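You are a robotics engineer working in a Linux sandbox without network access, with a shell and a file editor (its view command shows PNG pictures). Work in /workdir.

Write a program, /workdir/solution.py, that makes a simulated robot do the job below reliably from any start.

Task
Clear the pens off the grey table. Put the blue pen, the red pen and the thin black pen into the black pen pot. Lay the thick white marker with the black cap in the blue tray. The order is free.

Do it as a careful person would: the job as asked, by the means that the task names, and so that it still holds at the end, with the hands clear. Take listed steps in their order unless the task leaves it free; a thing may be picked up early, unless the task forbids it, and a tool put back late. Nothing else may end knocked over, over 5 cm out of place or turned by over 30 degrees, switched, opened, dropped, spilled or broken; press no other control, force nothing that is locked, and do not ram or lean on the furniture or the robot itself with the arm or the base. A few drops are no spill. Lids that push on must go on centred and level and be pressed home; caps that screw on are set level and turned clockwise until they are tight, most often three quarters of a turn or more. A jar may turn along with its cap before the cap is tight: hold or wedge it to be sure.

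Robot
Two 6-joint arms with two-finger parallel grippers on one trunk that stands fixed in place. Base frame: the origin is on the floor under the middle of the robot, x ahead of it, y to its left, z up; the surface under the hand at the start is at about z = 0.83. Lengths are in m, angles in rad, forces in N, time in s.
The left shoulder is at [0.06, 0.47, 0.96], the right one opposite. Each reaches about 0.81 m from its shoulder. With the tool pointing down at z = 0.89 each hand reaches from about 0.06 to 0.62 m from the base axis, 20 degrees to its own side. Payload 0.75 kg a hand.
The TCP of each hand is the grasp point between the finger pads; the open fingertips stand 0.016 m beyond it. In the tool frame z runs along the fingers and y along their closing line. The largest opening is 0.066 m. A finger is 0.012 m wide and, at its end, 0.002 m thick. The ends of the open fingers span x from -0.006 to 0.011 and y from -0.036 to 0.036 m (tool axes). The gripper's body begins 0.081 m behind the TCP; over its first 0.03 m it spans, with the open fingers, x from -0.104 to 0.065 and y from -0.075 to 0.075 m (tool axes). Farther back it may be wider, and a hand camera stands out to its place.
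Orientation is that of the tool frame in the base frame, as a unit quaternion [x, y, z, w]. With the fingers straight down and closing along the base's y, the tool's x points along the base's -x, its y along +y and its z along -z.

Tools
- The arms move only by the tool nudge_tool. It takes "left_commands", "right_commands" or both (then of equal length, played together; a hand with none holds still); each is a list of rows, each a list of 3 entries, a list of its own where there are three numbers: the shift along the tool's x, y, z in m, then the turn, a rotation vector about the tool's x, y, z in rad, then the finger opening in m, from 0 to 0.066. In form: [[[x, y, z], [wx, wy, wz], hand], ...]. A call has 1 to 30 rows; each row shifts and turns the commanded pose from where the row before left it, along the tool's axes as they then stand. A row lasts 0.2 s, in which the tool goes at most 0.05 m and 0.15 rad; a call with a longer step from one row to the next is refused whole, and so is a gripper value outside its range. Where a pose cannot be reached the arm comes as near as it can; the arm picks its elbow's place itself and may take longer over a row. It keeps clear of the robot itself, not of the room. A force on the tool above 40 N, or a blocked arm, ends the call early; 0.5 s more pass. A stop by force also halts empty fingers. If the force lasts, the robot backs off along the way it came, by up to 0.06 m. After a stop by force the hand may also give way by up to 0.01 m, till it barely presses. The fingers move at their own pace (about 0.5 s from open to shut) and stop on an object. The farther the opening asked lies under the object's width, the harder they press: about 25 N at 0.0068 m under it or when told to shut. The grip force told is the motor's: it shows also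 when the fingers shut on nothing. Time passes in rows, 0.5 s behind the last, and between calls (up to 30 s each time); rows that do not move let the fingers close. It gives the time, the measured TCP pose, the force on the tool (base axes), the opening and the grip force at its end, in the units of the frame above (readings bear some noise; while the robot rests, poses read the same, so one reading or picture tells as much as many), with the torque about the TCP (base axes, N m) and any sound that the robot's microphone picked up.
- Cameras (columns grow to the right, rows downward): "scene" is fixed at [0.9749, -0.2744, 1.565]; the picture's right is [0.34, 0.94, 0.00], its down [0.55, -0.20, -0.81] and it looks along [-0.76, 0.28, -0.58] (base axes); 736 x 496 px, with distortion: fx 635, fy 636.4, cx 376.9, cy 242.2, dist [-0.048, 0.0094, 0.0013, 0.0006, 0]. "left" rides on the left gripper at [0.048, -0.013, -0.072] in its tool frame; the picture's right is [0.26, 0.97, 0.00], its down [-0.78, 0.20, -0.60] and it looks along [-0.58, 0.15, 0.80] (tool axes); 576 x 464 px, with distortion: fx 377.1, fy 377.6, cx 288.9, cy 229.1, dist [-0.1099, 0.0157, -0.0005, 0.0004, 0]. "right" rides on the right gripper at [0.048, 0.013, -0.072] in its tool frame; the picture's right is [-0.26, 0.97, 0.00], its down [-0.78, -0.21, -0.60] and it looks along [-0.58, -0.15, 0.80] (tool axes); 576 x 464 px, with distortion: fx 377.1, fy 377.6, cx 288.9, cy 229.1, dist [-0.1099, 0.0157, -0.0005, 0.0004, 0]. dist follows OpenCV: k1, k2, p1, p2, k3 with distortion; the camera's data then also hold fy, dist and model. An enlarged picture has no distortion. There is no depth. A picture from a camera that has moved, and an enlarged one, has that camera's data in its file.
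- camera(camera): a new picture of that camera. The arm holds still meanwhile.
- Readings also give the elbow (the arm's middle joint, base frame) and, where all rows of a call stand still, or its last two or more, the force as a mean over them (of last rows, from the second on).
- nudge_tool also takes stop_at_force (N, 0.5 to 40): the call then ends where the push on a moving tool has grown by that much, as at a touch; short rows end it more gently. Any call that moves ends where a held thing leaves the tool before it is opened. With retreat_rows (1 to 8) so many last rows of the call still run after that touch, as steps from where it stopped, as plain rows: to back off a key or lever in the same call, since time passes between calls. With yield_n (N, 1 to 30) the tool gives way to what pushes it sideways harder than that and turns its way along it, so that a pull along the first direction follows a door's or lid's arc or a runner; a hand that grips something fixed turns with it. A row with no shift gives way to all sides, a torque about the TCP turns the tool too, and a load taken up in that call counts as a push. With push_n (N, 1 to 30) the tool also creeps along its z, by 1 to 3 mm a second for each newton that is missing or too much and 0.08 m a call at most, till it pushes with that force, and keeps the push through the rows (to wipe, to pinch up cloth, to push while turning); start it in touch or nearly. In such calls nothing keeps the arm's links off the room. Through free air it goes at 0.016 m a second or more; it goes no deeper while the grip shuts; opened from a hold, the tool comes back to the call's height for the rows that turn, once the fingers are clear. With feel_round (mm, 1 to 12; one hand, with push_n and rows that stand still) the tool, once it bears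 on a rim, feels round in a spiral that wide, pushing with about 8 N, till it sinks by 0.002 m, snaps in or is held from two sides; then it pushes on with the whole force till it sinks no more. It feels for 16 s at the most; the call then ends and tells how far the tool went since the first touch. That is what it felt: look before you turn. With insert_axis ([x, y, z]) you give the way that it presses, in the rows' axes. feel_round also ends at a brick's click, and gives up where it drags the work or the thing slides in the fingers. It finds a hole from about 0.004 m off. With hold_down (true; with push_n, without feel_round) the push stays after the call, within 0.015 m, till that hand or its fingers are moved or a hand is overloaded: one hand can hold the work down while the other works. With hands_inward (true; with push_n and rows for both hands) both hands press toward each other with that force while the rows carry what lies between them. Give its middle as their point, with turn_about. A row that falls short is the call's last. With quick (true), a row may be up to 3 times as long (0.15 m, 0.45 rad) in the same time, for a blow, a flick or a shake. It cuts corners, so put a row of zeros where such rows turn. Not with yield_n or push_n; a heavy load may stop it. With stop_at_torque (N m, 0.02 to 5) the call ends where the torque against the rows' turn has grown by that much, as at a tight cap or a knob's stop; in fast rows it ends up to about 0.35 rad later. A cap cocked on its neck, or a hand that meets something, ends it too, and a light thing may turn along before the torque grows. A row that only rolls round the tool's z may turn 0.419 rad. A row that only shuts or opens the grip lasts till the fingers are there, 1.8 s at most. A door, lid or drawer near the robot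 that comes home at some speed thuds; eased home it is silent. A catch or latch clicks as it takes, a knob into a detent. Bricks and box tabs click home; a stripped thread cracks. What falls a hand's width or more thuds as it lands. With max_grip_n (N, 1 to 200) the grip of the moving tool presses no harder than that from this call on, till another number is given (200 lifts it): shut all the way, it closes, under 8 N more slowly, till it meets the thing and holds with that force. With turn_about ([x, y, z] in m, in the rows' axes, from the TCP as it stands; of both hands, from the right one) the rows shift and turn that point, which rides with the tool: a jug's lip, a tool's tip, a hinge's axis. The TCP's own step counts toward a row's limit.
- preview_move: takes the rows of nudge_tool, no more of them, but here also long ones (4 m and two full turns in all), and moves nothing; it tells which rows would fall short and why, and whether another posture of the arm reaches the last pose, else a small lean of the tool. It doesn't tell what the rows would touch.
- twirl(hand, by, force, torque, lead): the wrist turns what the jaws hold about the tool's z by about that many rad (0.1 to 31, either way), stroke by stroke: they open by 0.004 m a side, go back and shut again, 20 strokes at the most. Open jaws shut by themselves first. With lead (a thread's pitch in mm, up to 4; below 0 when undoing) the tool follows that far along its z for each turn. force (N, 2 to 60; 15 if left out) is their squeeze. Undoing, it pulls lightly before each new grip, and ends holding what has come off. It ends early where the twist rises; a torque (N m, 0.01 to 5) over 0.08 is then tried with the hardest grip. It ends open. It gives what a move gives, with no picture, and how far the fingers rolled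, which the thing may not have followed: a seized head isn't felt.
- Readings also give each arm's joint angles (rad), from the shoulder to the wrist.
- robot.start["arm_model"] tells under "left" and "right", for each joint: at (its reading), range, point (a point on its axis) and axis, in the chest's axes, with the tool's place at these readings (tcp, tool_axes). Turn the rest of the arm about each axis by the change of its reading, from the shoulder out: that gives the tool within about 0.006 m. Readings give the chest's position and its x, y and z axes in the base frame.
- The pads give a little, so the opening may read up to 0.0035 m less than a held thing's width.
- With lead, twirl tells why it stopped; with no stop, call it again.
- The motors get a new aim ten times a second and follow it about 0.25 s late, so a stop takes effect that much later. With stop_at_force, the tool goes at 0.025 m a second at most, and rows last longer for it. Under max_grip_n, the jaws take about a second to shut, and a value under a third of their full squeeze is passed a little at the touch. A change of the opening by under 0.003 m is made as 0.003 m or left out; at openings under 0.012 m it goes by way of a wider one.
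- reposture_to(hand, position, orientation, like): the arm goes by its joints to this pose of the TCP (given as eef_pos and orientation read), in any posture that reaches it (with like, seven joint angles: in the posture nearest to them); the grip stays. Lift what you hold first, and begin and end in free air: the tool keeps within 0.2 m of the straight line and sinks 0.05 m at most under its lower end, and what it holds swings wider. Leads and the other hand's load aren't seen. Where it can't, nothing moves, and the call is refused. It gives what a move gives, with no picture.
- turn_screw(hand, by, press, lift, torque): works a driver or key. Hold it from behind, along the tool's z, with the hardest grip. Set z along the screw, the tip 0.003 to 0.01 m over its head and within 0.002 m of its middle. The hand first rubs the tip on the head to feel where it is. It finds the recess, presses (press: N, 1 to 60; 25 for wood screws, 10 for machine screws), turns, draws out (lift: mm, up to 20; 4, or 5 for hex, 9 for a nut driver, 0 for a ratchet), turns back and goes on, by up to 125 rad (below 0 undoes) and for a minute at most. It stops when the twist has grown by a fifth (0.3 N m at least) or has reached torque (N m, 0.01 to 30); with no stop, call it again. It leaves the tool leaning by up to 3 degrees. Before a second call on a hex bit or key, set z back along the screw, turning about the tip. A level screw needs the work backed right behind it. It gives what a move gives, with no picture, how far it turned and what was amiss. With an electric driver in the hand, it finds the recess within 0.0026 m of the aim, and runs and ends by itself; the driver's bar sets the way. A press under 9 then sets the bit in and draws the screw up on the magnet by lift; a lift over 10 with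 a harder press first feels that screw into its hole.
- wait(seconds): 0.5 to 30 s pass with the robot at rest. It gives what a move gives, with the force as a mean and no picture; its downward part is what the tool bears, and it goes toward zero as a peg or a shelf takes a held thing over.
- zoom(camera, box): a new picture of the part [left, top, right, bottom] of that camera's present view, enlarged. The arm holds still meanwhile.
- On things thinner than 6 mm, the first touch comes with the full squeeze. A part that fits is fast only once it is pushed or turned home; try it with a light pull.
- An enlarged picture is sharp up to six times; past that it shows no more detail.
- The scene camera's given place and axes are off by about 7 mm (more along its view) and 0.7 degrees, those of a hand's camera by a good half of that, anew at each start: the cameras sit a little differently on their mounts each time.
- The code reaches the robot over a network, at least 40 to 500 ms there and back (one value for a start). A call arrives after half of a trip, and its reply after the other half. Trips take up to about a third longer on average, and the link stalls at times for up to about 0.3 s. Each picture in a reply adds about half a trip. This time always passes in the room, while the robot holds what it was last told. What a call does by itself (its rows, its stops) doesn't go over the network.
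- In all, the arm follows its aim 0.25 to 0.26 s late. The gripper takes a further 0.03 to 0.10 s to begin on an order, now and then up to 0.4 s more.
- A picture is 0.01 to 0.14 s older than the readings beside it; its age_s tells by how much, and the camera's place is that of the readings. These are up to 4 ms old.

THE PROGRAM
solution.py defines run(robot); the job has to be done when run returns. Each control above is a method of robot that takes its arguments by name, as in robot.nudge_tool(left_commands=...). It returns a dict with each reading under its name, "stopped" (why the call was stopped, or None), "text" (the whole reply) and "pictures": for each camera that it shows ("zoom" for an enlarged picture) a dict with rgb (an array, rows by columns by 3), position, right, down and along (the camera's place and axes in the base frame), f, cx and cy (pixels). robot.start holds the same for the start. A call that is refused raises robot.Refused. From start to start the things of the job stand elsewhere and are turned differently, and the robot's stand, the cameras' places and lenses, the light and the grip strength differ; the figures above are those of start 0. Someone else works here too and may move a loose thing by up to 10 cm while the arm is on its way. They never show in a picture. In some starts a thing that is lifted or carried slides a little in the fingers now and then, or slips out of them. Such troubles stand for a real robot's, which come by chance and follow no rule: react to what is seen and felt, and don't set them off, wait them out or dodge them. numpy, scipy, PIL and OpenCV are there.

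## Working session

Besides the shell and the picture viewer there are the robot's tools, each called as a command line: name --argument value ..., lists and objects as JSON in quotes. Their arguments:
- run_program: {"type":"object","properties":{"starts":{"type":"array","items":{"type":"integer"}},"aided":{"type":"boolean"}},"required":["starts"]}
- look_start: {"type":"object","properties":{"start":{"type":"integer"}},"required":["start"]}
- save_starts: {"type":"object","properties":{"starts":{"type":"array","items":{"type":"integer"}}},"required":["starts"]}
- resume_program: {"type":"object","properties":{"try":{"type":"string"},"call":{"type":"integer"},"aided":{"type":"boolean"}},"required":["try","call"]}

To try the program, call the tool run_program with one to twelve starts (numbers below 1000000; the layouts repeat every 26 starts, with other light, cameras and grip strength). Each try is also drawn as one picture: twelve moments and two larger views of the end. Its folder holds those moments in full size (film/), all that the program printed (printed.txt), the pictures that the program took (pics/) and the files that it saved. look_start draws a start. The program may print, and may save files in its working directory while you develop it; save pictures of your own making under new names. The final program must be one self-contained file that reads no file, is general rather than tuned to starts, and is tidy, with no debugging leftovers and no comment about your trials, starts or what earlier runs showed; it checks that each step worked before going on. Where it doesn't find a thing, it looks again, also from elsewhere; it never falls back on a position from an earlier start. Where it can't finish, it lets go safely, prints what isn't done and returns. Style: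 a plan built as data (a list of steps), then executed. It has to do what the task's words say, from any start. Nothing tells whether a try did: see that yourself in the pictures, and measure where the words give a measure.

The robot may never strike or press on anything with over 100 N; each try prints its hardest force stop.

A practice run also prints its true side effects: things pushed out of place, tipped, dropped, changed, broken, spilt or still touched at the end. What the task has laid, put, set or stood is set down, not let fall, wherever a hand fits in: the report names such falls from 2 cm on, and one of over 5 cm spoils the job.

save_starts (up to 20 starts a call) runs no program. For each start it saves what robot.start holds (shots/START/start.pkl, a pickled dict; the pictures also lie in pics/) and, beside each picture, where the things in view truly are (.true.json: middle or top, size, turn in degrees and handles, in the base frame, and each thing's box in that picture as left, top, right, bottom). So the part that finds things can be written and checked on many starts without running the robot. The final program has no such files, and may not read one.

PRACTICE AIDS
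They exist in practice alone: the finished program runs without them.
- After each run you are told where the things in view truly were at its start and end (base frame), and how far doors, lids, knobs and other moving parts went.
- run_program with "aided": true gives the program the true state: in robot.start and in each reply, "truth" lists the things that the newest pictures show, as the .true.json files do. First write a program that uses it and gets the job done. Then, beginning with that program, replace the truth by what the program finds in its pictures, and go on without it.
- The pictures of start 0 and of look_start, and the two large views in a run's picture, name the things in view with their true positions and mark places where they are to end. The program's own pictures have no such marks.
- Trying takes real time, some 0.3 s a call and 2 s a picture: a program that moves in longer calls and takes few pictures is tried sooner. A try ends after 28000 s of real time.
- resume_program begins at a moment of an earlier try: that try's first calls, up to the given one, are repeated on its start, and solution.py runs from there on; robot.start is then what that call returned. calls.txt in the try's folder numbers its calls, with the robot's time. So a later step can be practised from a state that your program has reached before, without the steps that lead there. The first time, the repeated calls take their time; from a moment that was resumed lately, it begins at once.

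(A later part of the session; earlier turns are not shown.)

```bash
cd /workdir && cat src/d_see.py
```

```text
# ---------------------------------------------------------------- pictures

SEARCH_AREA = ((0.15, 0.68), (-0.68, 0.56))
UNKNOWN = 0.3  # Evidence runs up to 1 for a full match; what is hidden counts this much.


class View:
    """A picture without distortion, as maps of features that are NaN where the view is blocked."""

    def __init__(self, picture):
        self.origin = np.array(picture["position"], float)
        self.axes = np.column_stack([picture["right"], picture["down"], picture["along"]])
        self.focal, self.middle = picture["f"], np.array([picture["cx"] + 20, picture["cy"] + 20])
        lens = np.array([[self.focal, 0, picture["cx"]],
                         [0, picture.get("fy", self.focal), picture["cy"]], [0, 0, 1]], float)
        pinhole = np.array([[self.focal, 0, self.middle[0]], [0, self.focal, self.middle[1]], [0, 0, 1]])
        rows, columns = picture["rgb"].shape[:2]
        maps = cv2.initUndistortRectifyMap(lens, np.array(picture.get("dist", np.zeros(5)), float), None,
                                           pinhole, (columns + 40, rows + 40), cv2.CV_32FC1)
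        smooth = cv2.GaussianBlur(picture["rgb"].astype(np.float32), (0, 0), 0.6)
        self.colour = np.log(cv2.remap(smooth, *maps, cv2.INTER_LINEAR, borderValue=(np.nan,) * 3) + 10)
        red, green, blue = self.colour.transpose(2, 0, 1)
        most, least = self.colour.max(2), self.colour.min(2)
        self.maps = {"red": red - np.maximum(green, blue), "blue": blue - red,
                     "white": least, "black": 0.5 * least - 1.5 * most}

    def pixels(self, points):
        seen = (points - self.origin).astype(np.float32) @ self.axes.astype(np.float32)
        return seen[..., :2] * (self.focal / np.maximum(seen[..., 2:], 1e-3)) + self.middle.astype(np.float32)

    def sample(self, feature, points):
        where = np.clip(self.pixels(points).reshape(-1, 2), -9, 9999).astype(np.float32)
        block = np.resize(where, (len(where) // 1024 + 1, 1024, 2))
        values = cv2.remap(self.maps[feature], block, None, cv2.INTER_LINEAR, borderValue=np.nan)
        return values.ravel()[:len(where)].reshape(points.shape[:-1])

    def evidence(self, feature, contrast, inside, outside):
        """How far the feature is stronger at the inside points than at the outside points."""
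        step = (self.sample(feature, inside) - self.sample(feature, outside)) / contrast
        return np.nan_to_num(np.tanh(1.5 * np.maximum(step, -0.2)), nan=UNKNOWN)

    def stands_out(self, feature, contrast, lines, inner, outer):
        """The evidence for a band along each line: stronger than the ground on both its sides."""
        sides = [self.evidence(feature, contrast, lines + side * inner, lines + side * outer) for side in (1, -1)]
        return (0.7 * np.minimum(*sides) + 0.3 * np.maximum(*sides)).mean(1)

    def grain(self, points):
        """The width of a pixel at these points."""
        return np.linalg.norm(points - self.origin, axis=-1) / self.focal

    def hide(self, points, margin, features=None):
        """Block out the convex hull of the points, and a margin of pixels round it."""
        points = points[(points - self.origin) @ self.axes[:, 2] > 0.015]
        if len(points) > 2:
            hull = cv2.convexHull(np.clip(self.pixels(points), -5000, 5000).astype(np.int32))
            mask = np.zeros(self.colour.shape[:2], np.uint8)
            cv2.fillConvexPoly(mask, hull, 1)
            cv2.polylines(mask, [hull], True, 1, 2 * margin + 1)
            for feature in features or self.maps:
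                self.maps[feature][mask > 0] = np.nan

    def hide_balls(self, balls, margin=4):
        ring = circle(12)[:, :2] @ self.axes[:, :2].T
        for *centre, radius in balls:
            if (centre - self.origin) @ self.axes[:, 2] > radius:
                self.hide(centre + ring * radius, margin)

    def note_change(self, before):
        """Add a map of what has changed since an earlier view from nearly the same place."""
        earlier = np.nan_to_num(before.colour + np.nanmedian((self.colour - before.colour)[::4, ::4], (0, 1)))
        window = np.ones((3, 3), np.uint8)
        change = np.maximum(self.colour - cv2.dilate(earlier, window), cv2.erode(earlier, window) - self.colour)
        blocked = np.isnan(self.maps["white"])
        self.maps["change"] = np.where(blocked, np.nan, change.max(2).clip(0)).astype(np.float32)


def table_grid(spacing, z):
    x, y = np.meshgrid(*(np.arange(low, high, spacing) for low, high in SEARCH_AREA))
    return np.column_stack([x.ravel(), y.ravel(), np.full(x.size, z)])


def climb(score, starts, spread, rounds=9, keep=10, children=40):
    """The best parameters near the starts, by random steps that shrink as the match is tightened."""
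    chance = np.random.default_rng(0)
    best = np.atleast_2d(starts)
    for turn in range(rounds):
        steps = chance.normal(size=(keep * children, len(spread))) * spread * 0.72 ** turn
        cloud = np.vstack([best, np.resize(best, steps.shape) + steps])
        values = score(cloud, max(0.0, 1 - turn / (rounds - 4)))
        best = cloud[np.argsort(-values)[:keep]]
    return best[0], float(values.max())


def distinct(places, values, count, apart):
    """Indices of the best few places that lie apart."""
    chosen, values = [], values.copy()
    while len(chosen) < count and np.isfinite(values).any():
        chosen.append(np.argmax(values))
        values[np.linalg.norm((places - places[chosen[-1]])[:, :2], axis=1) < apart] = -np.inf
    return chosen


def finger_corners(opening, side):
    """Corners of a finger's end, of its root and of its carrier in the tool frame."""
    return np.array([[x, side * (opening / 2 + y), z]
                     for z, xs, ys in ((0.0145, (-0.001, 0.0075), (0.0, 0.004)),
                                       (-0.045, (-0.019, 0.0195), (0.005, 0.03)),
                                       (-0.06, (-0.022, 0.022), (0.005, 0.03)))
                     for x in xs for y in ys])


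def camera_offset(view, arm):
    """How far a hand's camera sits from its stated place, from the outline of the open fingers."""
    edges, outward = [], []
    for side in (1, -1):
        corners = finger_corners(arm.width, side)
        for first, normal in ((0, [-1, -side, 0]), (3, [1, side, 0])):
            edges += [corners[first] + (corners[first + 4] - corners[first]) * share
                      for share in np.linspace(0.03, 0.4, 10)]
            outward += [normal] * 10
    edges, outward = arm.tcp + np.array(edges) @ arm.axes.T, np.array(outward) @ arm.axes.T

    def score(offsets, slack):
        points, reach = edges - (offsets @ view.axes.T)[:, None], outward * (0.0004 + 0.0015 * slack)
        return (view.evidence("black", 0.6, points - reach, points + reach).mean(1)
                - 0.01 * np.sum((offsets / 0.003) ** 2, axis=1))

    offset, value = climb(score, np.zeros(3), np.full(3, 0.002))
    return arm.axes.T @ view.axes @ offset, value


# ---------------------------------------------------------------- finding pens and the marker

@dataclass(frozen=True)
class Kind:
    """A kind of stick. Places along it count from its middle toward the point or the cap."""
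    name: str
    length: float
    radius: float
    sections: tuple  # The barrel and the black part, each as (feature, full contrast, from, to).
    steps: tuple  # The barrel's feature ends sharply: (full contrast, at this place, and at this).


def pen_kind(colour, contrast, last_step):
    return Kind(f"{colour} pen", PEN_LENGTH, PEN_RADIUS,
                ((colour, contrast, -0.060, 0.019), ("black", 0.45, 0.023, 0.053)),
                (contrast, -0.0625, last_step))


RED_PEN, BLUE_PEN = pen_kind("red", 0.5, 0.021), pen_kind("blue", 0.5, 0.021)
BLACK_PEN = pen_kind("black", 0.45, 0.056)
MARKER = Kind("marker", MARKER_LENGTH, MARKER_RADIUS,
              (("white", 0.3, -0.058, 0.016), ("black", 0.6, 0.022, 0.064)), (1.0, -0.061, 0.019))
PENS = (RED_PEN, BLUE_PEN, BLACK_PEN)


@dataclass
class Stick:
    """A pen or the marker where it was seen."""
    kind: Kind
    centre: np.ndarray
    direction: np.ndarray
    score: float = 0.0

    def balls(self):
        along = np.linspace(-0.5, 0.5, 25)[:, None] * (self.kind.length - 2 * self.kind.radius)
        return np.column_stack([self.centre + along * self.direction, np.full(25, self.kind.radius)])

    def lies_like(self, other, within):
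        return length((self.centre - other.centre)[:2]) < within and abs(self.direction @ other.direction) > 0.985


def stick_score(view, kind, centres, directions, slack, spacing=0.004):
    """How well the picture shows such a stick at each pose: each section stands out from both
    its sides, the barrel ends where it should, and nothing of the sort goes on beyond the ends."""
    across = unit(np.cross(directions, centres - view.origin))
    facing = np.cross(directions, across) * kind.radius
    margin = (np.maximum(1.2 * view.grain(centres), 0.0012) + slack * 0.003)[:, None, None]
    inner = across[:, None] * np.maximum(kind.radius - margin, 0.2 * kind.radius)
    outer = across[:, None] * (kind.radius + 1.4 * margin)

    def axis(places, lift=0.0):
        return (centres + lift * facing)[:, None] + np.asarray(places)[:, None] * directions[:, None]

    barrel, black = (view.stands_out(feature, contrast, axis(np.linspace(a, b, int((b - a) / spacing) + 2)),
                                     inner, outer) for feature, contrast, a, b in kind.sections)
    steps, overrun = [], []
    for way, place, (feature, contrast, _, _) in zip((-1, 1), kind.steps[1:], kind.sections):
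        line = axis([place] * 6, 0.9) + across[:, None] * kind.radius * np.resize([-0.45, 0, 0.45], (6, 1))
        reach = way * directions[:, None] * (margin * np.repeat([1, 2], 3)[:, None] + slack * 0.002)
        steps.append(view.evidence(kind.sections[0][0], kind.steps[0], line - reach, line + reach).mean(1))
        beyond = axis(way * (kind.length / 2 + np.array([0.008, 0.016, 0.024]) + slack * 0.006))
        overrun.append(np.maximum(view.stands_out(feature, contrast, beyond, inner, outer) - UNKNOWN, 0))
    return (0.35 * barrel + 0.15 * black + 0.15 * np.minimum(barrel, black)
            + 0.2 * np.mean(steps, 0) + 0.15 * np.min(steps, 0) - 0.4 * np.sum(overrun, 0))


def doubt(view, kind, centres, directions):
    """What speaks against a stick at each pose: ground round it that isn't plain and, for a black
    one seen from afar, a bearing straight from the camera, as the grooves of upright posts have."""
    half = kind.length / 2
    spots = [(along, side * (kind.radius + gap)) for along in np.linspace(-half, half, 7)
             for side in (1, -1) for gap in (0.011, 0.015, 0.02, 0.026)]
    spots += [(end * (half + gap), side) for end in (1, -1) for gap in (0.012, 0.025)
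              for side in np.linspace(-0.016, 0.016, 9)]
    along, side = np.array(spots).T[..., None]
    points = centres[:, None] + along * directions[:, None] + side * np.cross(directions, UP)[:, None]
    shade = view.sample("blue" if kind == BLUE_PEN else "black", points)
    usual = np.sort(shade, axis=1)[np.arange(len(shade)), np.isfinite(shade).sum(1) // 2 - 1]
    clutter = np.nan_to_num(np.clip(np.abs(shade - usual[:, None]) / 0.15 - 1, 0, 1), nan=0.1).mean(1)
    if kind != BLACK_PEN or view.origin[2] < TABLE_Z + 0.3:
        return 0.7 * clutter
    skew = np.cross(unit((centres - view.origin) * [1, 1, 0]), directions)[:, 2]
    return 1.2 * clutter + 0.3 * np.exp(-(skew / 0.14) ** 4)


def stick_guesses(view, kind):
    """The likeliest rough poses of such a stick on the table."""
    cells = table_grid(0.012, TABLE_Z + kind.radius)
    cells = cells[np.linalg.norm(cells - view.origin, axis=1) < 3 * (view.origin[2] - TABLE_Z)]
    grid = cells[:, None] + np.array(list(product(range(4), range(4), [0]))) * 0.003
    ring = circle(8)[:, :2] @ view.axes[:, :2].T * (2.2 * kind.radius)
    centres = []
    for feature, contrast, a, b in kind.sections:
        steps = view.sample(feature, grid)[..., None] - view.sample(feature, grid[..., None, :] + ring)
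        strength = np.sort(np.clip(np.nan_to_num(steps / contrast), 0, 2))[..., 2:6].mean(2)
        centres += [grid[cell, strength[cell].argmax()] - circle(40) * (a + b) / 2
                    for cell in np.argsort(-strength.max(1))[:400] if strength[cell].max() > 0.2]
    if not centres:
        return []
    centres, directions = np.vstack(centres), np.tile(circle(40), (len(centres), 1))
    values = stick_score(view, kind, centres, directions, 1, 0.014) - doubt(view, kind, centres, directions)
    return [Stick(kind, centres[index], directions[index])
            for index in distinct(centres + 0.05 * directions, values, 8, 0.02)]


def fit_stick(view, guess, hand=None, trust=0.0):
    """The stick near a guess, to which trust holds it. For a hand's camera, hand is the TCP: the
    table's height is known there within some millimetres, and its slope within some degrees."""
    kind, yaw = guess.kind, bearing(guess.direction)
    level = TABLE_Z + kind.radius
    frame = np.array([heading(yaw), heading(yaw + np.pi / 2)])

    def poses(values):
        turn, stretch, slope = values[:, 2:].T
        centres = at_height(guess.centre, level) + values[:, :2] @ frame
        directions = heading(yaw + turn) * np.cos(slope)[:, None] + UP * np.sin(slope)[:, None]
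        return view.origin + (centres - view.origin) * (1 + stretch[:, None]), directions

    def score(values, slack):
        centres, directions = poses(values)
        match = stick_score(view, kind, centres, directions, slack)
        if hand is None:
            return match
        along = np.sum(((hand - centres) * directions)[:, :2], axis=1).clip(-0.07, 0.07)
        nearest = centres + directions * along[:, None]
        play = 0.005 + 0.05 * np.linalg.norm((nearest - hand)[:, :2], axis=1)
        strayed = np.column_stack([(centres - guess.centre) @ frame.T / [0.008, 0.012], values[:, 2] / 0.07])
        return match - 0.015 * (((nearest[:, 2] - level) / play) ** 2 + (values[:, 4] / 0.06) ** 2
                                + trust * np.sum(strayed ** 2, axis=1))

    loose = 0 if hand is None else 1
    best, value = climb(score, np.zeros(5), np.array([0.006, 0.006, 0.07, 0.04 * loose, 0.04 * loose]),
                        rounds=9 + 3 * loose)
    centres, directions = poses(best[None])
    return Stick(kind, centres[0], directions[0], value)


def stick_candidates(view, kind, hand=None):
    sticks = [fit_stick(view, guess, hand) for guess in stick_guesses(view, kind)]
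    for stick in sticks:
        stick.score -= doubt(view, kind, stick.centre[None], stick.direction[None])[0]
    return sticks


# ---------------------------------------------------------------- finding the table, the pot and the tray

def front_edge(view, low, high):
    """Points along the table's front edge, where it turns bright between these x, or None."""
    y = np.linspace(*SEARCH_AREA[1], 100)

    def line(values):
        return np.stack(np.broadcast_arrays(values[:, :1] + values[:, 1:] * y, y, TABLE_Z), -1)

    def score(values, slack):
        reach = np.array([0.004 + 0.002 * slack, 0, 0])
        step = view.sample("white", line(values) + reach) - view.sample("white", line(values) - reach)
        return np.nansum(np.clip(step, -0.5, 0.5), axis=1) / (0.5 * np.isfinite(step).sum(1) + 3)

    guesses = np.array(list(product(np.arange(low, high, 0.003), np.linspace(-0.1, 0.1, 15))))
    best, value = climb(score, guesses[np.argmax(score(guesses, 1))], np.array([0.002, 0.01]))
    return line(best[None])[0] if value > 0.45 else None


def pot_score(view, feet, slack):
    """How well the picture shows the pot standing on each of these points."""
    toward = view.origin - feet
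    azimuth = np.arctan2(toward[:, 1], toward[:, 0])[:, None]
    graze = np.arccos(np.minimum(POT_RADIUS / np.linalg.norm(toward[:, :2], axis=1), 0.9))[:, None]
    margin = (np.maximum(1.5 * view.grain(feet), 0.0012) + slack * 0.006)[:, None, None]
    fan, ladder = np.linspace(-1, 1, 11), np.linspace(0.1, 0.9, 6) * POT_HEIGHT

    def edge(angles, heights, inside, outside, contrast=0.5):
        radial, axis = heading(angles), feet[:, None] + UP * np.asarray(heights)[..., None]
        return view.evidence("black", contrast, axis + radial * (POT_RADIUS + inside),
                             axis + radial * (POT_RADIUS + outside)).mean(1)

    foot = edge(azimuth + fan * graze, 0.0, -1.5 * margin, 1.5 * margin)
    walls = [edge(azimuth + side * graze + 0 * ladder, ladder, -margin, margin) for side in (1, -1)]
    far_rim = edge(azimuth + np.pi + fan * 1.3, POT_HEIGHT, -0.002 - 1.5 * margin, 1.5 * margin)
    mouth = edge(azimuth + fan * 1.2, POT_HEIGHT, -0.002 - 1.5 * margin, -0.001, contrast=0.3)
    lip = edge(azimuth + np.pi + fan * 1.3, POT_HEIGHT, -0.002 - 1.5 * margin, -0.001, contrast=0.3)
    return 0.3 * foot + 0.15 * np.sum(walls, 0) + 0.2 * np.maximum(far_rim, lip) + 0.2 * mouth


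def fit_pot(view, near=None, reach=0.13):
    """The middle of the pot's foot, anywhere or near a given place, or None if it isn't shown."""
    grid = table_grid(0.008, TABLE_Z)
    if near is not None:
        grid = grid[np.linalg.norm((grid - near)[:, :2], axis=1) < reach]

    def feet(values):
        places = np.column_stack([values[:, :2], np.full(len(values), TABLE_Z)])
        return view.origin + (places - view.origin) * (1 + values[:, 2:])

    def score(values, slack):
        return pot_score(view, feet(values), slack) - 0.01 * ((feet(values)[:, 2] - TABLE_Z) / 0.01) ** 2

    fits = [climb(score, [*guess[:2], 0], np.array([0.005, 0.005, 0.015]))
            for guess in grid[distinct(grid, pot_score(view, grid, 1), 4, 0.02)]]
    best, value = max(fits, key=lambda fit: fit[1], default=(None, 0))
    return feet(best[None])[0] if value > 0.55 else None


@dataclass
class Tray:
    centre: np.ndarray
    yaw: float  # Of its long side.

    def room(self, points):
        """How far all the points lie inside its walls."""
        within = np.abs((points - self.centre) @ spin(UP * self.yaw))[:, :2]
        return np.min([TRAY_LENGTH / 2, TRAY_WIDTH / 2] - within)

    def balls(self):
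        """Balls along its walls."""
        corners = np.array([[1, 1], [1, -1], [-1, -1], [-1, 1], [1, 1]]) * [TRAY_LENGTH / 2, TRAY_WIDTH / 2]
        walls = np.vstack([np.linspace(a, b, 22) for a, b in zip(corners, corners[1:])])
        points = self.centre + walls @ spin(UP * self.yaw).T[:2] + UP * (TRAY_HEIGHT - 0.006)
        return np.column_stack([points, np.full(len(points), 0.006)])


def tray_score(view, poses, slack):
    """How well the picture shows the blue tray at each pose (x, y, yaw of its long side)."""
    centres = poses * [1, 1, 0] + UP * TABLE_Z
    margin = (np.maximum(2 * view.grain(centres), 0.005) + slack * 0.014)[:, None, None]
    edges = []
    for quarter in range(4):
        out, along = (heading(poses[:, 2] + turns * np.pi / 2)[:, None] for turns in (quarter, quarter + 1))
        depth, breadth = (TRAY_WIDTH, TRAY_LENGTH) if quarter % 2 else (TRAY_LENGTH, TRAY_WIDTH)
        edge = centres[:, None] + out * depth / 2 + along * breadth * np.linspace(-0.42, 0.42, 8)[:, None]
        edge = edge + UP * TRAY_HEIGHT * (np.sum((edge - view.origin) * out, axis=2, keepdims=True) > 0)
        edges.append(view.evidence("blue", 0.4, edge - out * margin, edge + out * margin).mean(1))
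    return np.mean(edges, 0)


def fit_tray(view):
    """The blue tray, or None if it isn't shown."""
    grid = table_grid(0.015, TABLE_Z)
    blue = np.nan_to_num(view.sample("blue", grid), nan=np.inf)
    grid = grid[blue > np.percentile(np.append(blue[np.isfinite(blue)], 0), 20) + 0.2]
    guesses = np.array([[x, y, yaw] for x, y, _ in grid for yaw in np.arange(15) * np.pi / 15] + [[0.0] * 3])
    fits = [climb(lambda poses, slack: tray_score(view, poses, slack), guess, np.array([0.01, 0.01, 0.1]))
            for guess in guesses[distinct(guesses, tray_score(view, guesses, 1), 3, 0.03)]]
    best, value = max(fits, key=lambda fit: fit[1])
    return Tray(at_height(best, TABLE_Z), best[2]) if value > 0.55 else None


# ---------------------------------------------------------------- a pen over the pot

def newcomer_score(view, starts, directions, places, slack):
    """How well something as thin as a pen has come into the view at these places along each line."""
    across = unit(np.cross(directions, starts - view.origin))[:, None] * PEN_RADIUS
    return view.stands_out("change", 0.25, starts[:, None] + places[:, None] * directions[:, None],
                           0.4 * across, (1.6 + slack) * across)


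def fit_hanging_pen(views, tip, direction):
    """The lower tip of a pen that has just been lowered, near where it is expected, or None."""
    first = unit(np.cross(direction, [1.0, 0.0, 0.0]))
    sideways = np.array([first, np.cross(direction, first)])
    spread = np.array([0.02, 0.02, 0.011, 0.12, 0.12])

    def matches(values, slack):
        line = tip + values[:, :3], unit(direction + values[:, 3:] @ sideways)
        return np.array([newcomer_score(view, *line, np.linspace(0.014, 0.06, 10), slack)
                         - 0.5 * newcomer_score(view, *line, np.linspace(-0.03, 0.0, 6), slack) for view in views])

    def score(values, slack):
        return matches(values, slack).sum(0) - 0.02 * np.sum((values / spread) ** 2, axis=1)

    guesses = np.random.default_rng(0).normal(size=(8000, 5)) * spread
    best, _ = climb(score, guesses[np.argsort(-score(guesses, 1))[:10]], 0.4 * spread, rounds=11)
    return tip + best[:3] if matches(best[None], 0).max() > 0.5 else None


def leaning_pen_score(view, pot):
    """How well the view shows that a pen has come to lean on the pot's rim."""
    top, skew = (grid.ravel() for grid in np.meshgrid(np.arange(72) * np.pi / 36, np.linspace(-1.3, 1.3, 13)))
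    rims = pot + heading(top) * (POT_RADIUS - 0.008) + UP * POT_HEIGHT
    feet = pot - heading(top + skew) * (POT_RADIUS - 0.006) + UP * POT_FLOOR
    return newcomer_score(view, rims, unit(rims - feet), np.linspace(-0.012, 0.022, 8), 0.3).max()
```

```bash
cd /workdir && cat src/e_table.py src/f_plan.py
```

```text
# ---------------------------------------------------------------- what is known of the table

class Table:
    """Where the things were last seen, and the pictures that tell it."""

    def __init__(self, robot, arms):
        self.robot, self.arms = robot, arms
        self.scene = View(robot.start["pictures"]["scene"])
        self.scene_error = np.zeros(3)
        self.mounts = {side: (np.zeros(3), 0.0) for side in arms}
        self.pot = self.tray = self.edge = None
        self.sticks = {}
        self.placed = set()
        self.ghosts = []  # Sticks that a closer look did not bear out.

    def view(self, camera):
        """A new picture with the arms blocked out."""
        view = View(self.robot.camera(camera=camera)["pictures"][camera])
        if camera == "scene":
            view.origin += self.scene_error
        else:
            arm = self.arms[camera]
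            if arm.width > 0.03 and self.mounts[camera][1] < 0.9:
                self.mounts[camera] = max(self.mounts[camera], camera_offset(view, arm), key=lambda fit: fit[1])
            view.origin += arm.axes @ self.mounts[camera][0]
            for side in (1, -1):
                view.hide(arm.tcp + finger_corners(arm.width, side) @ arm.axes.T, 6)
            if arm.load is not None:
                view.hide_balls(np.column_stack([arm.tcp + arm.load[:, :3] @ arm.axes.T, arm.load[:, 3]]))
        return self.without_arms(view, but=camera)

    def without_arms(self, view, but=None):
        for arm in self.arms.values():
            if arm.side != but:
                view.hide_balls(arm_balls(arm.side, arm.joints, arm.opening))
        return view

    def pot_views(self, side):
        """Pictures of the pot and the room above it, by that hand's camera and by the scene camera."""
        views = [self.view(side)]
        room = self.pot + np.vstack([circle(8) * 0.13, circle(8) * 0.07 + UP * 0.26])
        corners = self.scene.pixels(room) - 20
        rows, columns = np.array(self.scene.colour.shape[:2]) - 40
        box = np.clip([*corners.min(0), *corners.max(0)], 0, [columns, rows] * 2).astype(int)
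        if min(box[2:] - box[:2]) > 60:
            enlarged = View(self.robot.zoom(camera="scene", box=box.tolist())["pictures"]["zoom"])
            enlarged.origin += self.scene_error
            views.append(self.without_arms(enlarged))
        return views

    def survey(self, camera, kinds=None):
        """Take a picture and note all that it shows. Returns the sticks seen, by kind."""
        view = self.view(camera)
        hand = self.arms[camera].tcp if camera in self.arms else None
        pot = tray = None
        if hand is None or self.pot is None or length((self.pot - hand)[:2]) < 0.25:
            pot = fit_pot(view, None if hand is None else self.pot)
        if hand is None or self.tray is None or length((self.tray.centre - hand)[:2]) < 0.25:
            tray = fit_tray(view)
        self.hide_surroundings(view, self.pot if pot is None else pot, self.find_edge(view, hand))
        seen = {}
        for kind in kinds or [kind for kind in (MARKER, *PENS) if kind == MARKER or kind not in self.placed]:
            sticks = stick_candidates(view, kind, hand)
            for stick, ghost in product(sticks, self.ghosts):
                stick.score -= 0.2 * (ghost.kind == kind and ghost.lies_like(stick, 0.04))
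            best = max(sticks, key=lambda stick: stick.score, default=None)
            if best and best.score > 0.45:
                seen[kind] = best
                view.hide_balls(best.balls() + [0, 0, 0, 0.002], 1)
        self.pot = self.pot if pot is None else pot
        self.tray = tray or self.tray
        self.sticks.update({kind: stick for kind, stick in seen.items()
                            if stick.score > 0.55 or kind not in self.sticks})
        return seen

    def find_edge(self, view, hand):
        """Note the table's front edge: from the scene camera, or from a hand's that looks at a place near it."""
        focus = view.origin + view.axes[:, 2] * (TABLE_Z - view.origin[2]) / view.axes[2, 2]
        if self.edge is None:
            edge = front_edge(view, 0.15, 0.4)
        elif hand is None or focus[0] < self.edge + 0.12:
            edge = front_edge(view, self.edge - 0.04, self.edge + 0.04)
        else:
            return None
        if edge is not None:
            self.edge = np.interp(0.0 if hand is None else focus[1], edge[:, 1], edge[:, 0])
        return edge

    def hide_surroundings(self, view, pot, edge):
        """Block out the pot with what stands in it, and the dark ground in front of the table."""
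        if pot is not None:
            view.hide(np.vstack([pot + circle(16) * 0.042 + UP * z for z in (0, POT_HEIGHT)]), 1)
            if self.placed - {MARKER}:
                view.hide(np.vstack([pot + circle(16) * 0.042 + UP * POT_HEIGHT,
                                     pot + circle(16) * 0.065 + UP * 0.135]), 1)
        if edge is None and self.edge is not None:
            edge = np.linspace(*([self.edge - 0.02, y, TABLE_Z] for y in SEARCH_AREA[1]), 100)
        if edge is not None:
            view.hide(np.vstack([edge - [depth, 0, 0] for depth in np.arange(0, 0.3, 0.02)]), 2, ["black"])

    def track(self, arm, stick, trust):
        """The stick as the hand's camera shows it now, near where it was, or None."""
        view = self.view(arm.side)
        self.hide_surroundings(view, self.pot, None)
        found = fit_stick(view, stick, arm.tcp, trust)
        return found if found.score > 0.4 else None

    def calibrate(self, rough, close, unchanged):
        """Learn the scene camera's error from a stick that it showed and a hand then saw from close by.
        The pot and the tray are moved by it as far as they are still as the scene camera showed them."""
        error = (close.centre - rough.centre) * [1, 1, 0]
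        if close.lies_like(rough, 0.045) and length(self.scene_error + error) < 0.045:
            self.scene_error = self.scene_error + error
            if any(self.pot is thing for thing in unchanged):
                self.pot = self.pot + error
            for thing in (self.tray, *self.sticks.values()):
                if any(thing is other for other in unchanged):
                    thing.centre = thing.centre + error

    def gap(self, balls):
        """How far the balls of a hand keep from the pot, the arms' bases and what stands behind the table."""
        back = 0.62 if self.edge is None else max(0.62, self.edge + TABLE_DEPTH - 0.02)
        gaps = [back - np.max(balls[:, 0] + balls[:, 3]), self.gap_to_pot(balls)]
        return min(gaps + [gap_to_cylinder(balls, shoulder, 0.085, 1.02) for shoulder in SHOULDER.values()])

    def gap_to_pot(self, balls):
        if self.pot is None:
            return np.min(balls[:, 2] - balls[:, 3]) - TABLE_Z - POT_HEIGHT
        if self.placed - {MARKER}:
            return gap_to_cylinder(balls, self.pot, POT_RADIUS + 0.012, TABLE_Z + 0.135)
        return gap_to_cylinder(balls, self.pot, POT_RADIUS, TABLE_Z + POT_HEIGHT)

    def low_things(self, but):
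        """Balls that cover the tray's walls and all sticks but one."""
        things = [stick for kind, stick in self.sticks.items() if kind != but] + [self.tray]
        return np.vstack([thing.balls() for thing in things if thing] + [[0.0, 0.0, 0.0, 0.0]])


# ---------------------------------------------------------------- choosing poses

PINCH = np.array([0.005, 0.0, 0.0125])  # Where the fingertips hold a stick, in the tool frame.
CAMERA = {"left": np.array([0.048, -0.013, -0.072]), "right": np.array([0.048, 0.013, -0.072])}
SIGHT = {"left": np.array([-0.47, 0.13, 0.873]), "right": np.array([-0.47, -0.13, 0.873])}
PEN_HIGH, PEN_HOVER = 0.21, 0.145  # Heights of a held pen's tip above the table, over the pot.


@dataclass
class Grasp:
    """A way to take a stick. The fingers slant toward the azimuth, where the stick's middle lies at
    the distance reach; they may also be rolled round the stick."""
    stick: Stick
    side: str
    azimuth: float
    tilt: float
    roll: float
    reach: float
    opening: float

    def along(self):
        """The stick's direction away from the hand."""
        return self.stick.direction * np.sign(self.stick.direction @ heading(self.azimuth))

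    def pose(self):
        along = self.along()
        axes = spin(along * self.roll) @ tool_axes(bearing(along), self.tilt)
        return self.stick.centre - self.reach * along - axes @ PINCH, axes

    def room_to_edge(self, table):
        """How far both open fingertips stand inside the table's front edge."""
        tcp, axes = self.pose()
        return (tcp + axes @ PINCH)[0] - abs(axes[0, 1]) * self.opening / 2 - (table.edge or 0.2)


def held_point(tilt, distance):
    """The point of a held stick at a distance from the pinch, in the tool frame."""
    return PINCH + np.multiply.outer(distance, [-np.cos(tilt), 0.0, np.sin(tilt)])


def upright_axes(side, pot, tilt):
    """The easiest way to hold a pen over and in the pot: its cost and the tool's axes. The pen's top
    leans away from the hand if it can, so that it falls clear of the fingers."""
    options = []
    for turn, lean in product((-75, -60, -45, -30, -15, 15, 30, 45, 60, 75), (8, 0, -10, -20)):
        pointing = bearing(pot - SHOULDER[side]) + turn * DEGREE
        axes = tool_axes(pointing + np.pi, tilt + (lean - 90) * DEGREE)
        cost = max(strain(side, at_height(pot, z) - axes @ held_point(tilt, 0.114), axes)
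                   for z in (TABLE_Z, TABLE_Z + PEN_HIGH))
        options.append((cost + abs(lean - 8) / 20 + 0.3 * (1 - np.cos(pointing)), axes))
    return min(options, key=lambda option: option[0])


def level_axes(side, tray, tilt):
    """The easiest way to hold the marker along the tray: its cost and the tool's axes."""
    options = []
    for end, turn in product((0, np.pi), (0, 15, -15, 30, -30, 45, -45)):
        axes = tool_axes(tray.yaw + end + turn * DEGREE, tilt)
        cost = max(strain(side, tray.centre + UP * z - axes @ PINCH, axes) for z in (0.01, 0.16))
        options.append((cost + abs(turn) / 40, axes))
    return min(options, key=lambda option: option[0])


def choose_grasp(table, stick, failed, favoured=None):
    """The grasp that is easiest to reach and to deliver from, and keeps clear of the neighbours."""
    if stick.kind == MARKER:
        tilts, reaches, openings = (15, 5, 25, 35), (0.0, 0.015, -0.015), (0.048, 0.034)
    else:
        tilts, reaches, openings = (35, 25, 15), (0.043, 0.033), (0.04, 0.028, 0.02)
    neighbours = table.low_things(but=stick.kind)
    best, lowest = None, np.inf
    for side, tilt in product(SHOULDER, tilts):
        delivery, _ = (level_axes(side, table.tray, tilt * DEGREE) if stick.kind == MARKER
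                       else upright_axes(side, table.pot, tilt * DEGREE))
        for end, roll, reach, opening in product((0, np.pi), (0, 10, -10), reaches, openings):
            grasp = Grasp(stick, side, bearing(stick.direction) + end, tilt * DEGREE, roll * DEGREE, reach, opening)
            cost = (delivery + abs(tilt - tilts[0]) / 20 + abs(roll) / 10 + 50 * abs(reach - reaches[0])
                    + 30 * (openings[0] - opening))
            cost += sum(1.0 + 0.7 * (other.tilt == grasp.tilt) for other in failed
                        if other.stick.lies_like(stick, 0.03) and alike(other, grasp))
            cost += 0.6 * (favoured is not None and not alike(favoured, grasp))
            tcp, axes = grasp.pose()
            if cost < lowest:
                cost += strain(side, tcp, axes) + 0.3 * strain(side, tcp - 0.09 * axes[:, 2], axes)
            if cost < lowest:
                way = np.vstack([hand_balls(tcp - back * axes[:, 2], axes, opening) for back in (0, 0.03, 0.09)])
                swept = np.vstack([way] + [hand_balls(tcp, axes, opening * share) for share in (0.3, 0.65)])
                cost += 3 * shortfall(table.gap(way), 0.03) + 2 * shortfall(gap_between(swept, neighbours), 0.008)
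                cost += min(shortfall(grasp.room_to_edge(table) + 0.008, 0.016), 1.5)
            if cost < lowest:
                best, lowest = grasp, cost
    if best is None:
        raise Trouble(f"the {stick.kind.name} is out of reach")
    return best


def alike(grasp, other):
    return grasp.side == other.side and np.cos(grasp.azimuth - other.azimuth) > 0.7


def choose_vantage(side, point, distance, facing, hindrance):
    """A pose from which the hand's camera sees the point from above, facing that way if it can.
    hindrance gives the further cost of a posture."""
    best, lowest = None, np.inf
    for turn, tilt, farther in product(sorted(range(-165, 181, 15), key=abs), (10, 0, 20, 30), (0.0, 0.06)):
        axes = tool_axes(facing + turn * DEGREE, tilt * DEGREE)
        tcp = point - axes @ (SIGHT[side] * (distance + farther) + CAMERA[side])
        cost = abs(turn) / 60 + abs(tilt - 10) / 25 + 10 * farther
        if cost < lowest:
            cost += strain(side, tcp, axes)
        if cost < lowest:
            cost += hindrance(inverse(side, tcp, axes))
        if cost < lowest:
            best, lowest = (tcp, axes), cost
    if best is None:
        raise Trouble(f"the {side} hand can't get a view")
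    return best
```

```bash
cd /workdir && cat src/g_job.py src/log.py
```

```text
# ---------------------------------------------------------------- the job

class Job:
    """The moves of the task. Each raises Trouble where its own check fails."""

    def __init__(self, robot):
        self.robot = robot
        self.arms = {side: Arm(robot, side) for side in SHOULDER}
        left, right = self.arms.values()
        left.partner, right.partner = right, left
        self.table = Table(robot, self.arms)
        self.held = None  # The grasp by which a stick is being held.
        self.failed_grasps = []

    # ---- getting about

    def gap(self, arm, joints):
        """How far a posture keeps from everything: the things, the table and the other arm."""
        balls = arm_balls(arm.side, joints, arm.opening, arm.load)
        return min(self.table.gap(balls[:-10]), self.table.gap_to_pot(balls[-10:]),
                   np.min(balls[:, 2] - balls[:, 3]) - TABLE_Z - TRAY_HEIGHT,
                   gap_between(balls, arm.partner.balls()) - 0.02)

    def travel(self, arm, tcp, axes):
        goal = inverse(arm.side, tcp, axes, slack=0.1)
        if goal is None:
            raise Trouble(f"the {arm.side} arm can't reach there")
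        arm.swing(route(arm.posture(), goal, lambda joints: self.gap(arm, joints)))

    def park(self, *arms):
        for arm in arms or self.arms.values():
            place = np.array([0.28, 1.05 * SHOULDER[arm.side][1], 1.12])
            if length(arm.aim[0] - place) > 0.001:
                self.travel(arm, place, tool_axes(0.0, 0.0))

    def point_camera(self, arm, point, distance, facing, hindrance=lambda balls: 0.0):
        arm.opening = FULL_OPENING
        self.travel(arm, *choose_vantage(
            arm.side, point, distance, facing,
            lambda joints: (5 * shortfall(self.gap(arm, joints), 0.035)
                            + hindrance(arm_balls(arm.side, joints, arm.opening)))))

    # ---- finding and taking

    def search(self, kind):
        """Find a stick, and the pot and the tray: by the scene camera, else by the hands' cameras.
        Also tells whether the scene camera found it."""
        table = self.table
        self.park()
        last = table.sticks.get(kind)
        found = table.survey("scene").get(kind)
        by_scene = found is not None
        middle = (table.edge or 0.25) + 0.15
        spots = [np.array([middle, y, TABLE_Z]) for y in (0.3, -0.28, 0.0)]
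        spots = [spot for spot in (last and last.centre, table.pot) if spot is not None] + spots
        for turn, spot in product((0.0, np.pi / 2), spots):
            if found and table.tray and table.pot is not None:
                return found, by_scene
            arm = self.arms["left" if spot[1] > 0 else "right"]
            self.park(arm.partner)
            facing = bearing(table.scene.origin - spot) + turn
            self.point_camera(arm, at_height(spot, TABLE_Z), 0.4, facing)
            seen = table.survey(arm.side)
            found = found or seen.get(kind)
        raise Trouble(f"the {kind.name} or its place was not found")

    def look_closely(self, kind):
        """Find the stick, look at it with the hand that will take it, and return the grasp."""
        table = self.table
        stick, by_scene = self.search(kind)
        grasp = choose_grasp(table, stick, self.failed_grasps)
        for _ in range(4):
            arm, known = self.arms[grasp.side], [table.pot, table.tray, *table.sticks.values()]
            self.park(arm.partner)
            self.point_camera(arm, stick.centre, 0.23, grasp.azimuth)
            close = table.survey(arm.side).get(kind)
            if close is None:
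                table.ghosts.append(stick)
                self.failed_grasps.append(grasp)
                raise Trouble(f"the {kind.name} is not where it was seen")
            if by_scene:
                table.calibrate(stick, close, known)
            former, grasp = grasp, choose_grasp(table, close, self.failed_grasps, favoured=grasp)
            if alike(former, grasp) and length(close.centre - stick.centre) < 0.05:
                break
            stick, by_scene = close, False
        return grasp

    def straddle(self, arm, grasp):
        """Bring the open fingers down to the table on both sides of the stick."""
        kind, (tcp, axes) = grasp.stick.kind, grasp.pose()
        self.travel(arm, tcp - 0.09 * axes[:, 2], axes)
        arm.line(tcp - 0.03 * axes[:, 2])
        seen = self.table.track(arm, grasp.stick, trust=1.0)
        if seen is None:
            raise Trouble(f"the {kind.name} is no longer in front of the fingers")
        grasp.stick = seen
        for _ in range(3):
            tcp, axes = grasp.pose()
            tcp = tcp + (axes - arm.axes) @ PINCH
            arm.home_in(tcp + 0.016 * UP)
            arm.home_in(tcp + 0.009 * UP)
            arm.feel_down(tcp[2])
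            arm.ease_off(0.0015 if kind == MARKER or grasp.room_to_edge(self.table) < 0.004 else None)
            grasp.stick = self.table.track(arm, grasp.stick, trust=4.0) or grasp.stick
            offset = grasp.stick.centre - arm.tcp - arm.axes @ PINCH
            reach, aside = offset @ grasp.along(), offset @ np.cross(UP, grasp.along())
            if abs(aside) < grasp.opening / 2 - kind.radius - 0.002 and abs(reach - grasp.reach) < 0.014:
                grasp.reach = reach
                return
            arm.shift(0.03 * UP)
        raise Trouble(f"the fingers don't get round the {kind.name}")

    def take(self, kind):
        grasp = self.look_closely(kind)
        self.failed_grasps.append(grasp)
        arm = self.arms[grasp.side]
        self.park(arm.partner)
        arm.opening = grasp.opening
        self.straddle(arm, grasp)
        along = grasp.reach + np.linspace(-0.5, 0.5, 15) * kind.length
        arm.load = np.column_stack([held_point(grasp.tilt, along), np.full(15, kind.radius + 0.003)])
        self.held = grasp
        arm.set_fingers(0.0)
        self.check_hold(least=1.2)
        arm.home_in(arm.tcp - 0.03 * arm.axes[:, 2] + 0.06 * UP)
        self.check_hold()
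        self.failed_grasps.pop()
        self.table.sticks.pop(kind, None)

    def check_hold(self, least=0.7):
        """The fingers must stand as far apart as the stick is thick: by least times its radius or more."""
        grasp, kind = self.held, self.held.stick.kind
        arm = self.arms[grasp.side]
        if not least * kind.radius < arm.width < 2 * kind.radius + 0.005:
            self.let_go(grasp.opening)
            raise Trouble(f"the {kind.name} is not between the fingers")

    def let_go(self, opening):
        arm = self.arms[self.held.side]
        self.held = arm.load = None
        arm.set_fingers(opening)

    def set_down(self, tcp, axes):
        """Lower the held stick until it lies at this pose of the hand, and let go of it."""
        arm, kind = self.arms[self.held.side], self.held.stick.kind
        arm.line(tcp + 0.025 * UP, axes)
        arm.home_in(tcp + 0.011 * UP)
        arm.feel_down(tcp[2], margin=0.014)
        arm.ease_off()
        self.let_go(2 * kind.radius + 0.012)
        arm.shift(0.03 * UP)
        arm.rise(0.08)

    def deliver(self, delivery):
        """Bring the held stick to its place; begin again from above as long as it is still held."""
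        for _ in range(3):
            try:
                return delivery(self.arms[self.held.side])
            except Trouble as trouble:
                if not self.held:
                    raise
                self.check_hold()
                print(f"Trying again: {trouble}.")
                self.clear_hands()
        raise Trouble(f"the {self.held.stick.kind.name} could not be brought to its place")

    # ---- the marker

    def lay_marker(self):
        self.take(MARKER)
        self.deliver(self.lay_in_tray)
        marker, _ = self.search(MARKER)
        if self.table.tray.room(marker.balls()[:, :3]) < MARKER_RADIUS:
            raise Trouble("the marker does not lie in the tray")
        self.table.placed.add(MARKER)

    def lay_in_tray(self, arm):
        table, grasp = self.table, self.held

        def pose():
            _, axes = level_axes(arm.side, table.tray, grasp.tilt)
            resting = at_height(table.tray.centre, TABLE_Z + TRAY_FLOOR + MARKER_RADIUS)
            return resting - axes @ held_point(grasp.tilt, grasp.reach), axes

        tcp, axes = pose()
        self.travel(arm, tcp + 0.15 * UP, axes)
        from_afar = fit_tray(table.view("scene"))
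        table.tray = fit_tray(table.view(arm.side)) or from_afar or table.tray
        tcp, axes = pose()
        self.travel(arm, tcp + 0.045 * UP, axes)
        now = fit_tray(table.view("scene"))
        if now and from_afar and length(now.centre - from_afar.centre) > 0.02:
            table.tray = now
            raise Trouble("the tray has been moved")
        self.check_hold()
        self.set_down(tcp, axes)

    # ---- the pens

    def pot_pen(self, kind):
        self.take(kind)
        self.deliver(self.stand_in_pot)
        self.table.placed.add(kind)

    def watch_pot(self, observer, before):
        """Views of the pot with what has changed since before, each shifted so that the pot stands
        where it is taken to be; and the places where the views themselves show it."""
        table = self.table
        views = table.pot_views(observer.side)
        places = [fit_pot(view, table.pot) for view in views]
        shown = [place for place in places if place is not None]
        if not shown:
            table.survey("scene", [MARKER])
            raise Trouble("the pot is not to be seen")
        agreeing = []
        for view, earlier, place in zip(views, before, places):
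            if place is not None and length((place - table.pot)[:2]) < 0.04:
                view.note_change(earlier)
                view.origin = view.origin + table.pot - place
                agreeing.append(view)
        if not agreeing:
            table.pot = at_height(shown[-1], TABLE_Z)
            raise Trouble("the pot has been moved")
        return agreeing, places

    def check_pot_stayed(self, observer, places):
        table = self.table
        now = [fit_pot(view, table.pot) for view in table.pot_views(observer.side)]
        shifts = [(new - old) * [1, 1, 0] for new, old in zip(now, places) if new is not None and old is not None]
        if shifts and min(map(length, shifts)) > 0.02:
            table.pot = table.pot + np.mean(shifts, 0)
            raise Trouble("the pot has been moved")

    def stand_in_pot(self, arm):
        table, grasp, observer = self.table, self.held, arm.partner
        _, axes = upright_axes(arm.side, table.pot, grasp.tilt)
        tip = held_point(grasp.tilt, grasp.reach + PEN_LENGTH / 2)
        upward = axes @ unit(PINCH - tip)

        def tcp_for(height):
            """The TCP that brings the tip to this height, on a way down along the pen's own lean."""
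            return (at_height(table.pot, TABLE_Z + height) - axes @ tip
                    + upward * [1, 1, 0] * (height - POT_HEIGHT) * 0.7)

        self.park(observer)
        self.travel(arm, tcp_for(PEN_HIGH), axes)
        lowered = np.vstack([arm.balls() - [0, 0, drop, 0] for drop in (0.1, 0.2)])
        sight = np.column_stack([np.linspace(table.pot + PEN_HOVER * UP, table.scene.origin, 30), np.full(30, 0.03)])
        self.point_camera(observer, table.pot + 0.1 * UP, 0.4, bearing(-axes[:, 2]),
                          lambda balls: (5 * shortfall(gap_between(balls, lowered), 0.06)
                                         + 0.7 * (gap_between(balls, sight) < 0)))
        self.robot.wait(seconds=0.5)
        before = table.pot_views(observer.side)
        arm.home_in(tcp_for(PEN_HOVER), step=0.015)
        self.check_hold()
        views, places = self.watch_pot(observer, before)
        seen = fit_hanging_pen(views, arm.tcp + arm.axes @ tip, upward)
        if seen is None:
            raise Trouble("the held pen is not where it should hang")
        error = seen - (arm.tcp + axes @ tip)
        lowest = at_height(error, min(error[2], 0.0))  # The tip is taken to hang as low as it may.
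        arm.home_in(at_height(tcp_for(PEN_HOVER) - error, arm.tcp[2]))
        self.lower_pen(arm, lambda height: tcp_for(height) - lowest, abs(error[2]))
        self.check_pot_stayed(observer, places)
        self.check_hold()
        self.let_go(0.026)
        arm.shift(0.02 * UP - 0.07 * axes[:, 2])
        arm.rise(0.05)
        if max(leaning_pen_score(view, table.pot) for view in self.watch_pot(observer, before)[0]) < 0.5:
            raise Trouble("the pen is not seen standing in the pot")

    def lower_pen(self, arm, tcp_for, doubt_in_height):
        """Lower the pen's tip to the pot's floor, which it may meet later by the doubt in its height."""
        pushes = []
        for height in (0.12, 0.1, 0.085, 0.07, 0.055, 0.04, 0.026, 0.014):
            arm.home_in(tcp_for(height), step=0.012)
            pushes.append(max(arm.push, 4.0))
            if arm.push > np.median(pushes) + 6:
                break
        else:
            arm.feel_down(tcp_for(POT_FLOOR - doubt_in_height / 2)[2], margin=0.016 + doubt_in_height / 2)
        if arm.tcp[2] > tcp_for(0.035)[2]:
            raise Trouble("the pen doesn't go into the pot")
        arm.ease_off()

    # ---- keeping order

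    def clear_hands(self):
        """Raise the hands, with what they hold, above all that stands on the table."""
        for arm in self.arms.values():
            balls = arm.balls()[:-10]
            lacking = TABLE_Z + 0.15 - np.min(balls[:, 2] - balls[:, 3])
            if lacking > 0:
                arm.rise(lacking + 0.01)

    def recover(self):
        """After trouble: lay what is held back where it was taken, and get the hands out of the way."""
        for _ in range(3):
            try:
                if self.held:
                    self.check_hold()
                self.clear_hands()
                if self.held:
                    arm, (tcp, axes) = self.arms[self.held.side], self.held.pose()
                    self.failed_grasps.append(self.held)
                    self.park(arm.partner)
                    self.travel(arm, tcp + 0.06 * UP, axes)
                    self.set_down(tcp, axes)
                return self.park()
            except (Trouble, self.robot.Refused) as trouble:
                print(f"While clearing the hands: {trouble}.")

    def review(self):
        """Look over the table with the hands clear, and strike off what is not in its place after all."""
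        table = self.table
        self.park()
        seen = table.survey("scene", [MARKER, *PENS])
        for kind, stick in seen.items():
            in_tray = kind == MARKER and table.tray and table.tray.room(stick.balls()[:, :3]) > MARKER_RADIUS
            if stick.score > 0.6 and not in_tray:
                table.placed.discard(kind)


@dataclass
class Step:
    text: str
    kind: Kind
    action: Callable


def make_plan(job):
    """The marker first; then the pens, the nearest to the pot first, while that is still empty."""
    table = job.table

    def distance(kind):
        known = kind in table.sticks and table.pot is not None
        return length(table.sticks[kind].centre - table.pot) if known else np.inf

    return [Step("lay the marker in the blue tray", MARKER, job.lay_marker)] + [
        Step(f"put the {kind.name} into the pen pot", kind, lambda kind=kind: job.pot_pen(kind))
        for kind in sorted(PENS, key=distance)]


def run(robot):
    job = Job(robot)

    def attempt(text, action):
        try:
            action()
        except (Trouble, robot.Refused) as trouble:
            print(f"Could not {text}: {trouble}.")
            job.recover()

    attempt("look over the table", job.review)
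    plan = pending = make_plan(job)
    for _ in range(6):
        for step in pending:
            attempt(step.text, step.action)
        attempt("look over the table", job.review)
        pending = [step for step in plan if step.kind not in job.table.placed]
        if not pending:
            break
    print("Not done: " + "; ".join(step.text for step in pending) + "." if pending else "Done.")

# ---- development only
import pickle, traceback, sys, functools, time
_out=open('trace.txt','w'); _print=print; _spy=None
def T(*a):
    _print('[%3d %5.1f]'%(len(_spy.log)-1,_spy.state['time_s']),*a,file=_out,flush=True)
def print(*a): T('>>>',*a); _print(*a)
def mm(x): return np.round(np.asarray(x)*1000).astype(int).tolist()
class Spy:
    def __init__(s,robot):
        s._r=robot; s.start=robot.start; s.Refused=robot.Refused; s.log=[]; s.state={}
        s.keep('start',{},robot.start)
    def keep(s,name,kw,r):
        if 'left_eef_pos' in r: s.state={k:v for k,v in r.items() if k not in('pictures','text','truth','arm_model')}
        pics={c:{**p,'rgb':cv2.imencode('.png',p['rgb'])[1]} for c,p in r.get('pictures',{}).items()}
        f=sys._getframe(); names=[]
        while f: names.append(f.f_code.co_name); f=f.f_back
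        tag='/'.join(n for n in names[::-1] if n in vars(Job) and n[0]!='_' or n in('track','survey','feel_down','ease_off'))
        s.log.append(dict(name=name,tag=tag,kw={k:v for k,v in kw.items() if 'commands' not in k},state=s.state,pictures=pics,truth=r.get('truth'),text=r.get('text','')))
        for line in r.get('text','').split('\n'):
            if name=='nudge_tool' and not line.strip().startswith(('stops so','time_s','left','right','chest')): T('     text:',line[:200])
    def __getattr__(s,name):
        f=getattr(s._r,name)
        def call(**kw):
            r=f(**kw); s.keep(name,kw,r); return r
        return call
def wrap(owner,name,show):
    f=owner[name] if isinstance(owner,dict) else getattr(owner,name)
    def g(*a,**k):
        r=f(*a,**k); T(name,show(r,*a,**k)); return r
    owner.__setitem__(name,g) if isinstance(owner,dict) else setattr(owner,name,g)
def S(s): return 'None' if s is None else '%s %s %.0f %.2f'%(s.kind.name[:4],mm(s.centre),np.degrees(bearing(s.direction)),s.score)
def keepstate(t): _spy.log[-1]['table']=dict(pot=t.pot,edge=t.edge,tray=t.tray and (t.tray.centre,t.tray.yaw),sticks={k.name:(s.centre,s.direction,s.score) for k,s in t.sticks.items()},placed=[k.name for k in t.placed],mounts=dict(t.mounts),scene_error=t.scene_error)
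wrap(Table,'survey',lambda r,t,c,*a:(keepstate(t),'%s | %s | pot %s tray %s edge %s'%(c,' | '.join(S(s) for s in r.values()),t.pot is not None and mm(t.pot),t.tray and mm(t.tray.centre[:2]),t.edge and mm(t.edge)))[1])
def _tr(r,t,arm,s,trust):
    keepstate(t); _spy.log[-1]['prior']=(s.kind.name,s.centre,s.direction)
    if r is None: return 'LOST'
    o=r.centre-arm.tcp-arm.axes@PINCH; d=r.direction*np.sign(r.direction@-arm.axes[:,0]); n=o-(o@d)*d
    return '%s moved %s reach %d aside %d below %d'%(S(r),mm(r.centre-s.centre),mm(o@d),mm(o@np.cross(UP,d)),mm(-n[2]))
wrap(Table,'track',_tr)
wrap(Table,'calibrate',lambda r,t,*a:mm(t.scene_error))
wrap(globals(),'choose_grasp',lambda g,*a,**k:'%s az %.0f tilt %.0f roll %.0f reach %d open %d'%(g.side,np.degrees(g.azimuth),np.degrees(g.tilt),np.degrees(g.roll),mm(g.reach),mm(g.opening)))
wrap(globals(),'fit_hanging_pen',lambda r,v,tip,d:'%d views, expected %s off %s'%(len(v),mm(tip),r is not None and mm(r-tip)))
wrap(globals(),'leaning_pen_score',lambda r,*a:'%.2f'%r)
wrap(Arm,'set_fingers',lambda r,a,o:'%d -> %.1f F %s'%(mm(o),a.width*1000,_spy.state[a.side+'_wrist_force']))
wrap(Arm,'feel_down',lambda r,a,e,**k:'dz %.1f lag %.1f F %s'%((a.tcp[2]-e)*1000,(a.tcp[2]-a.aim[0][2])*1000,_spy.state[a.side+'_wrist_force']))
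_lg=Job.let_go
def _letgo(j,o):
    a=j.arms[j.held.side]; T('let_go at',mm(a.tcp),_spy.state[a.side+'_wrist_force'],'pot',mm(j.table.pot)); _lg(j,o)
Job.let_go=_letgo
_run=run
def run(robot):
    global _spy
    _spy=Spy(robot)
    try: _run(_spy)
    except Exception: print(traceback.format_exc())
    finally: T('end'); _print('calls',len(_spy.log),'time',_spy.state['time_s']); pickle.dump(_spy.log,open('log.pkl','wb'))
```

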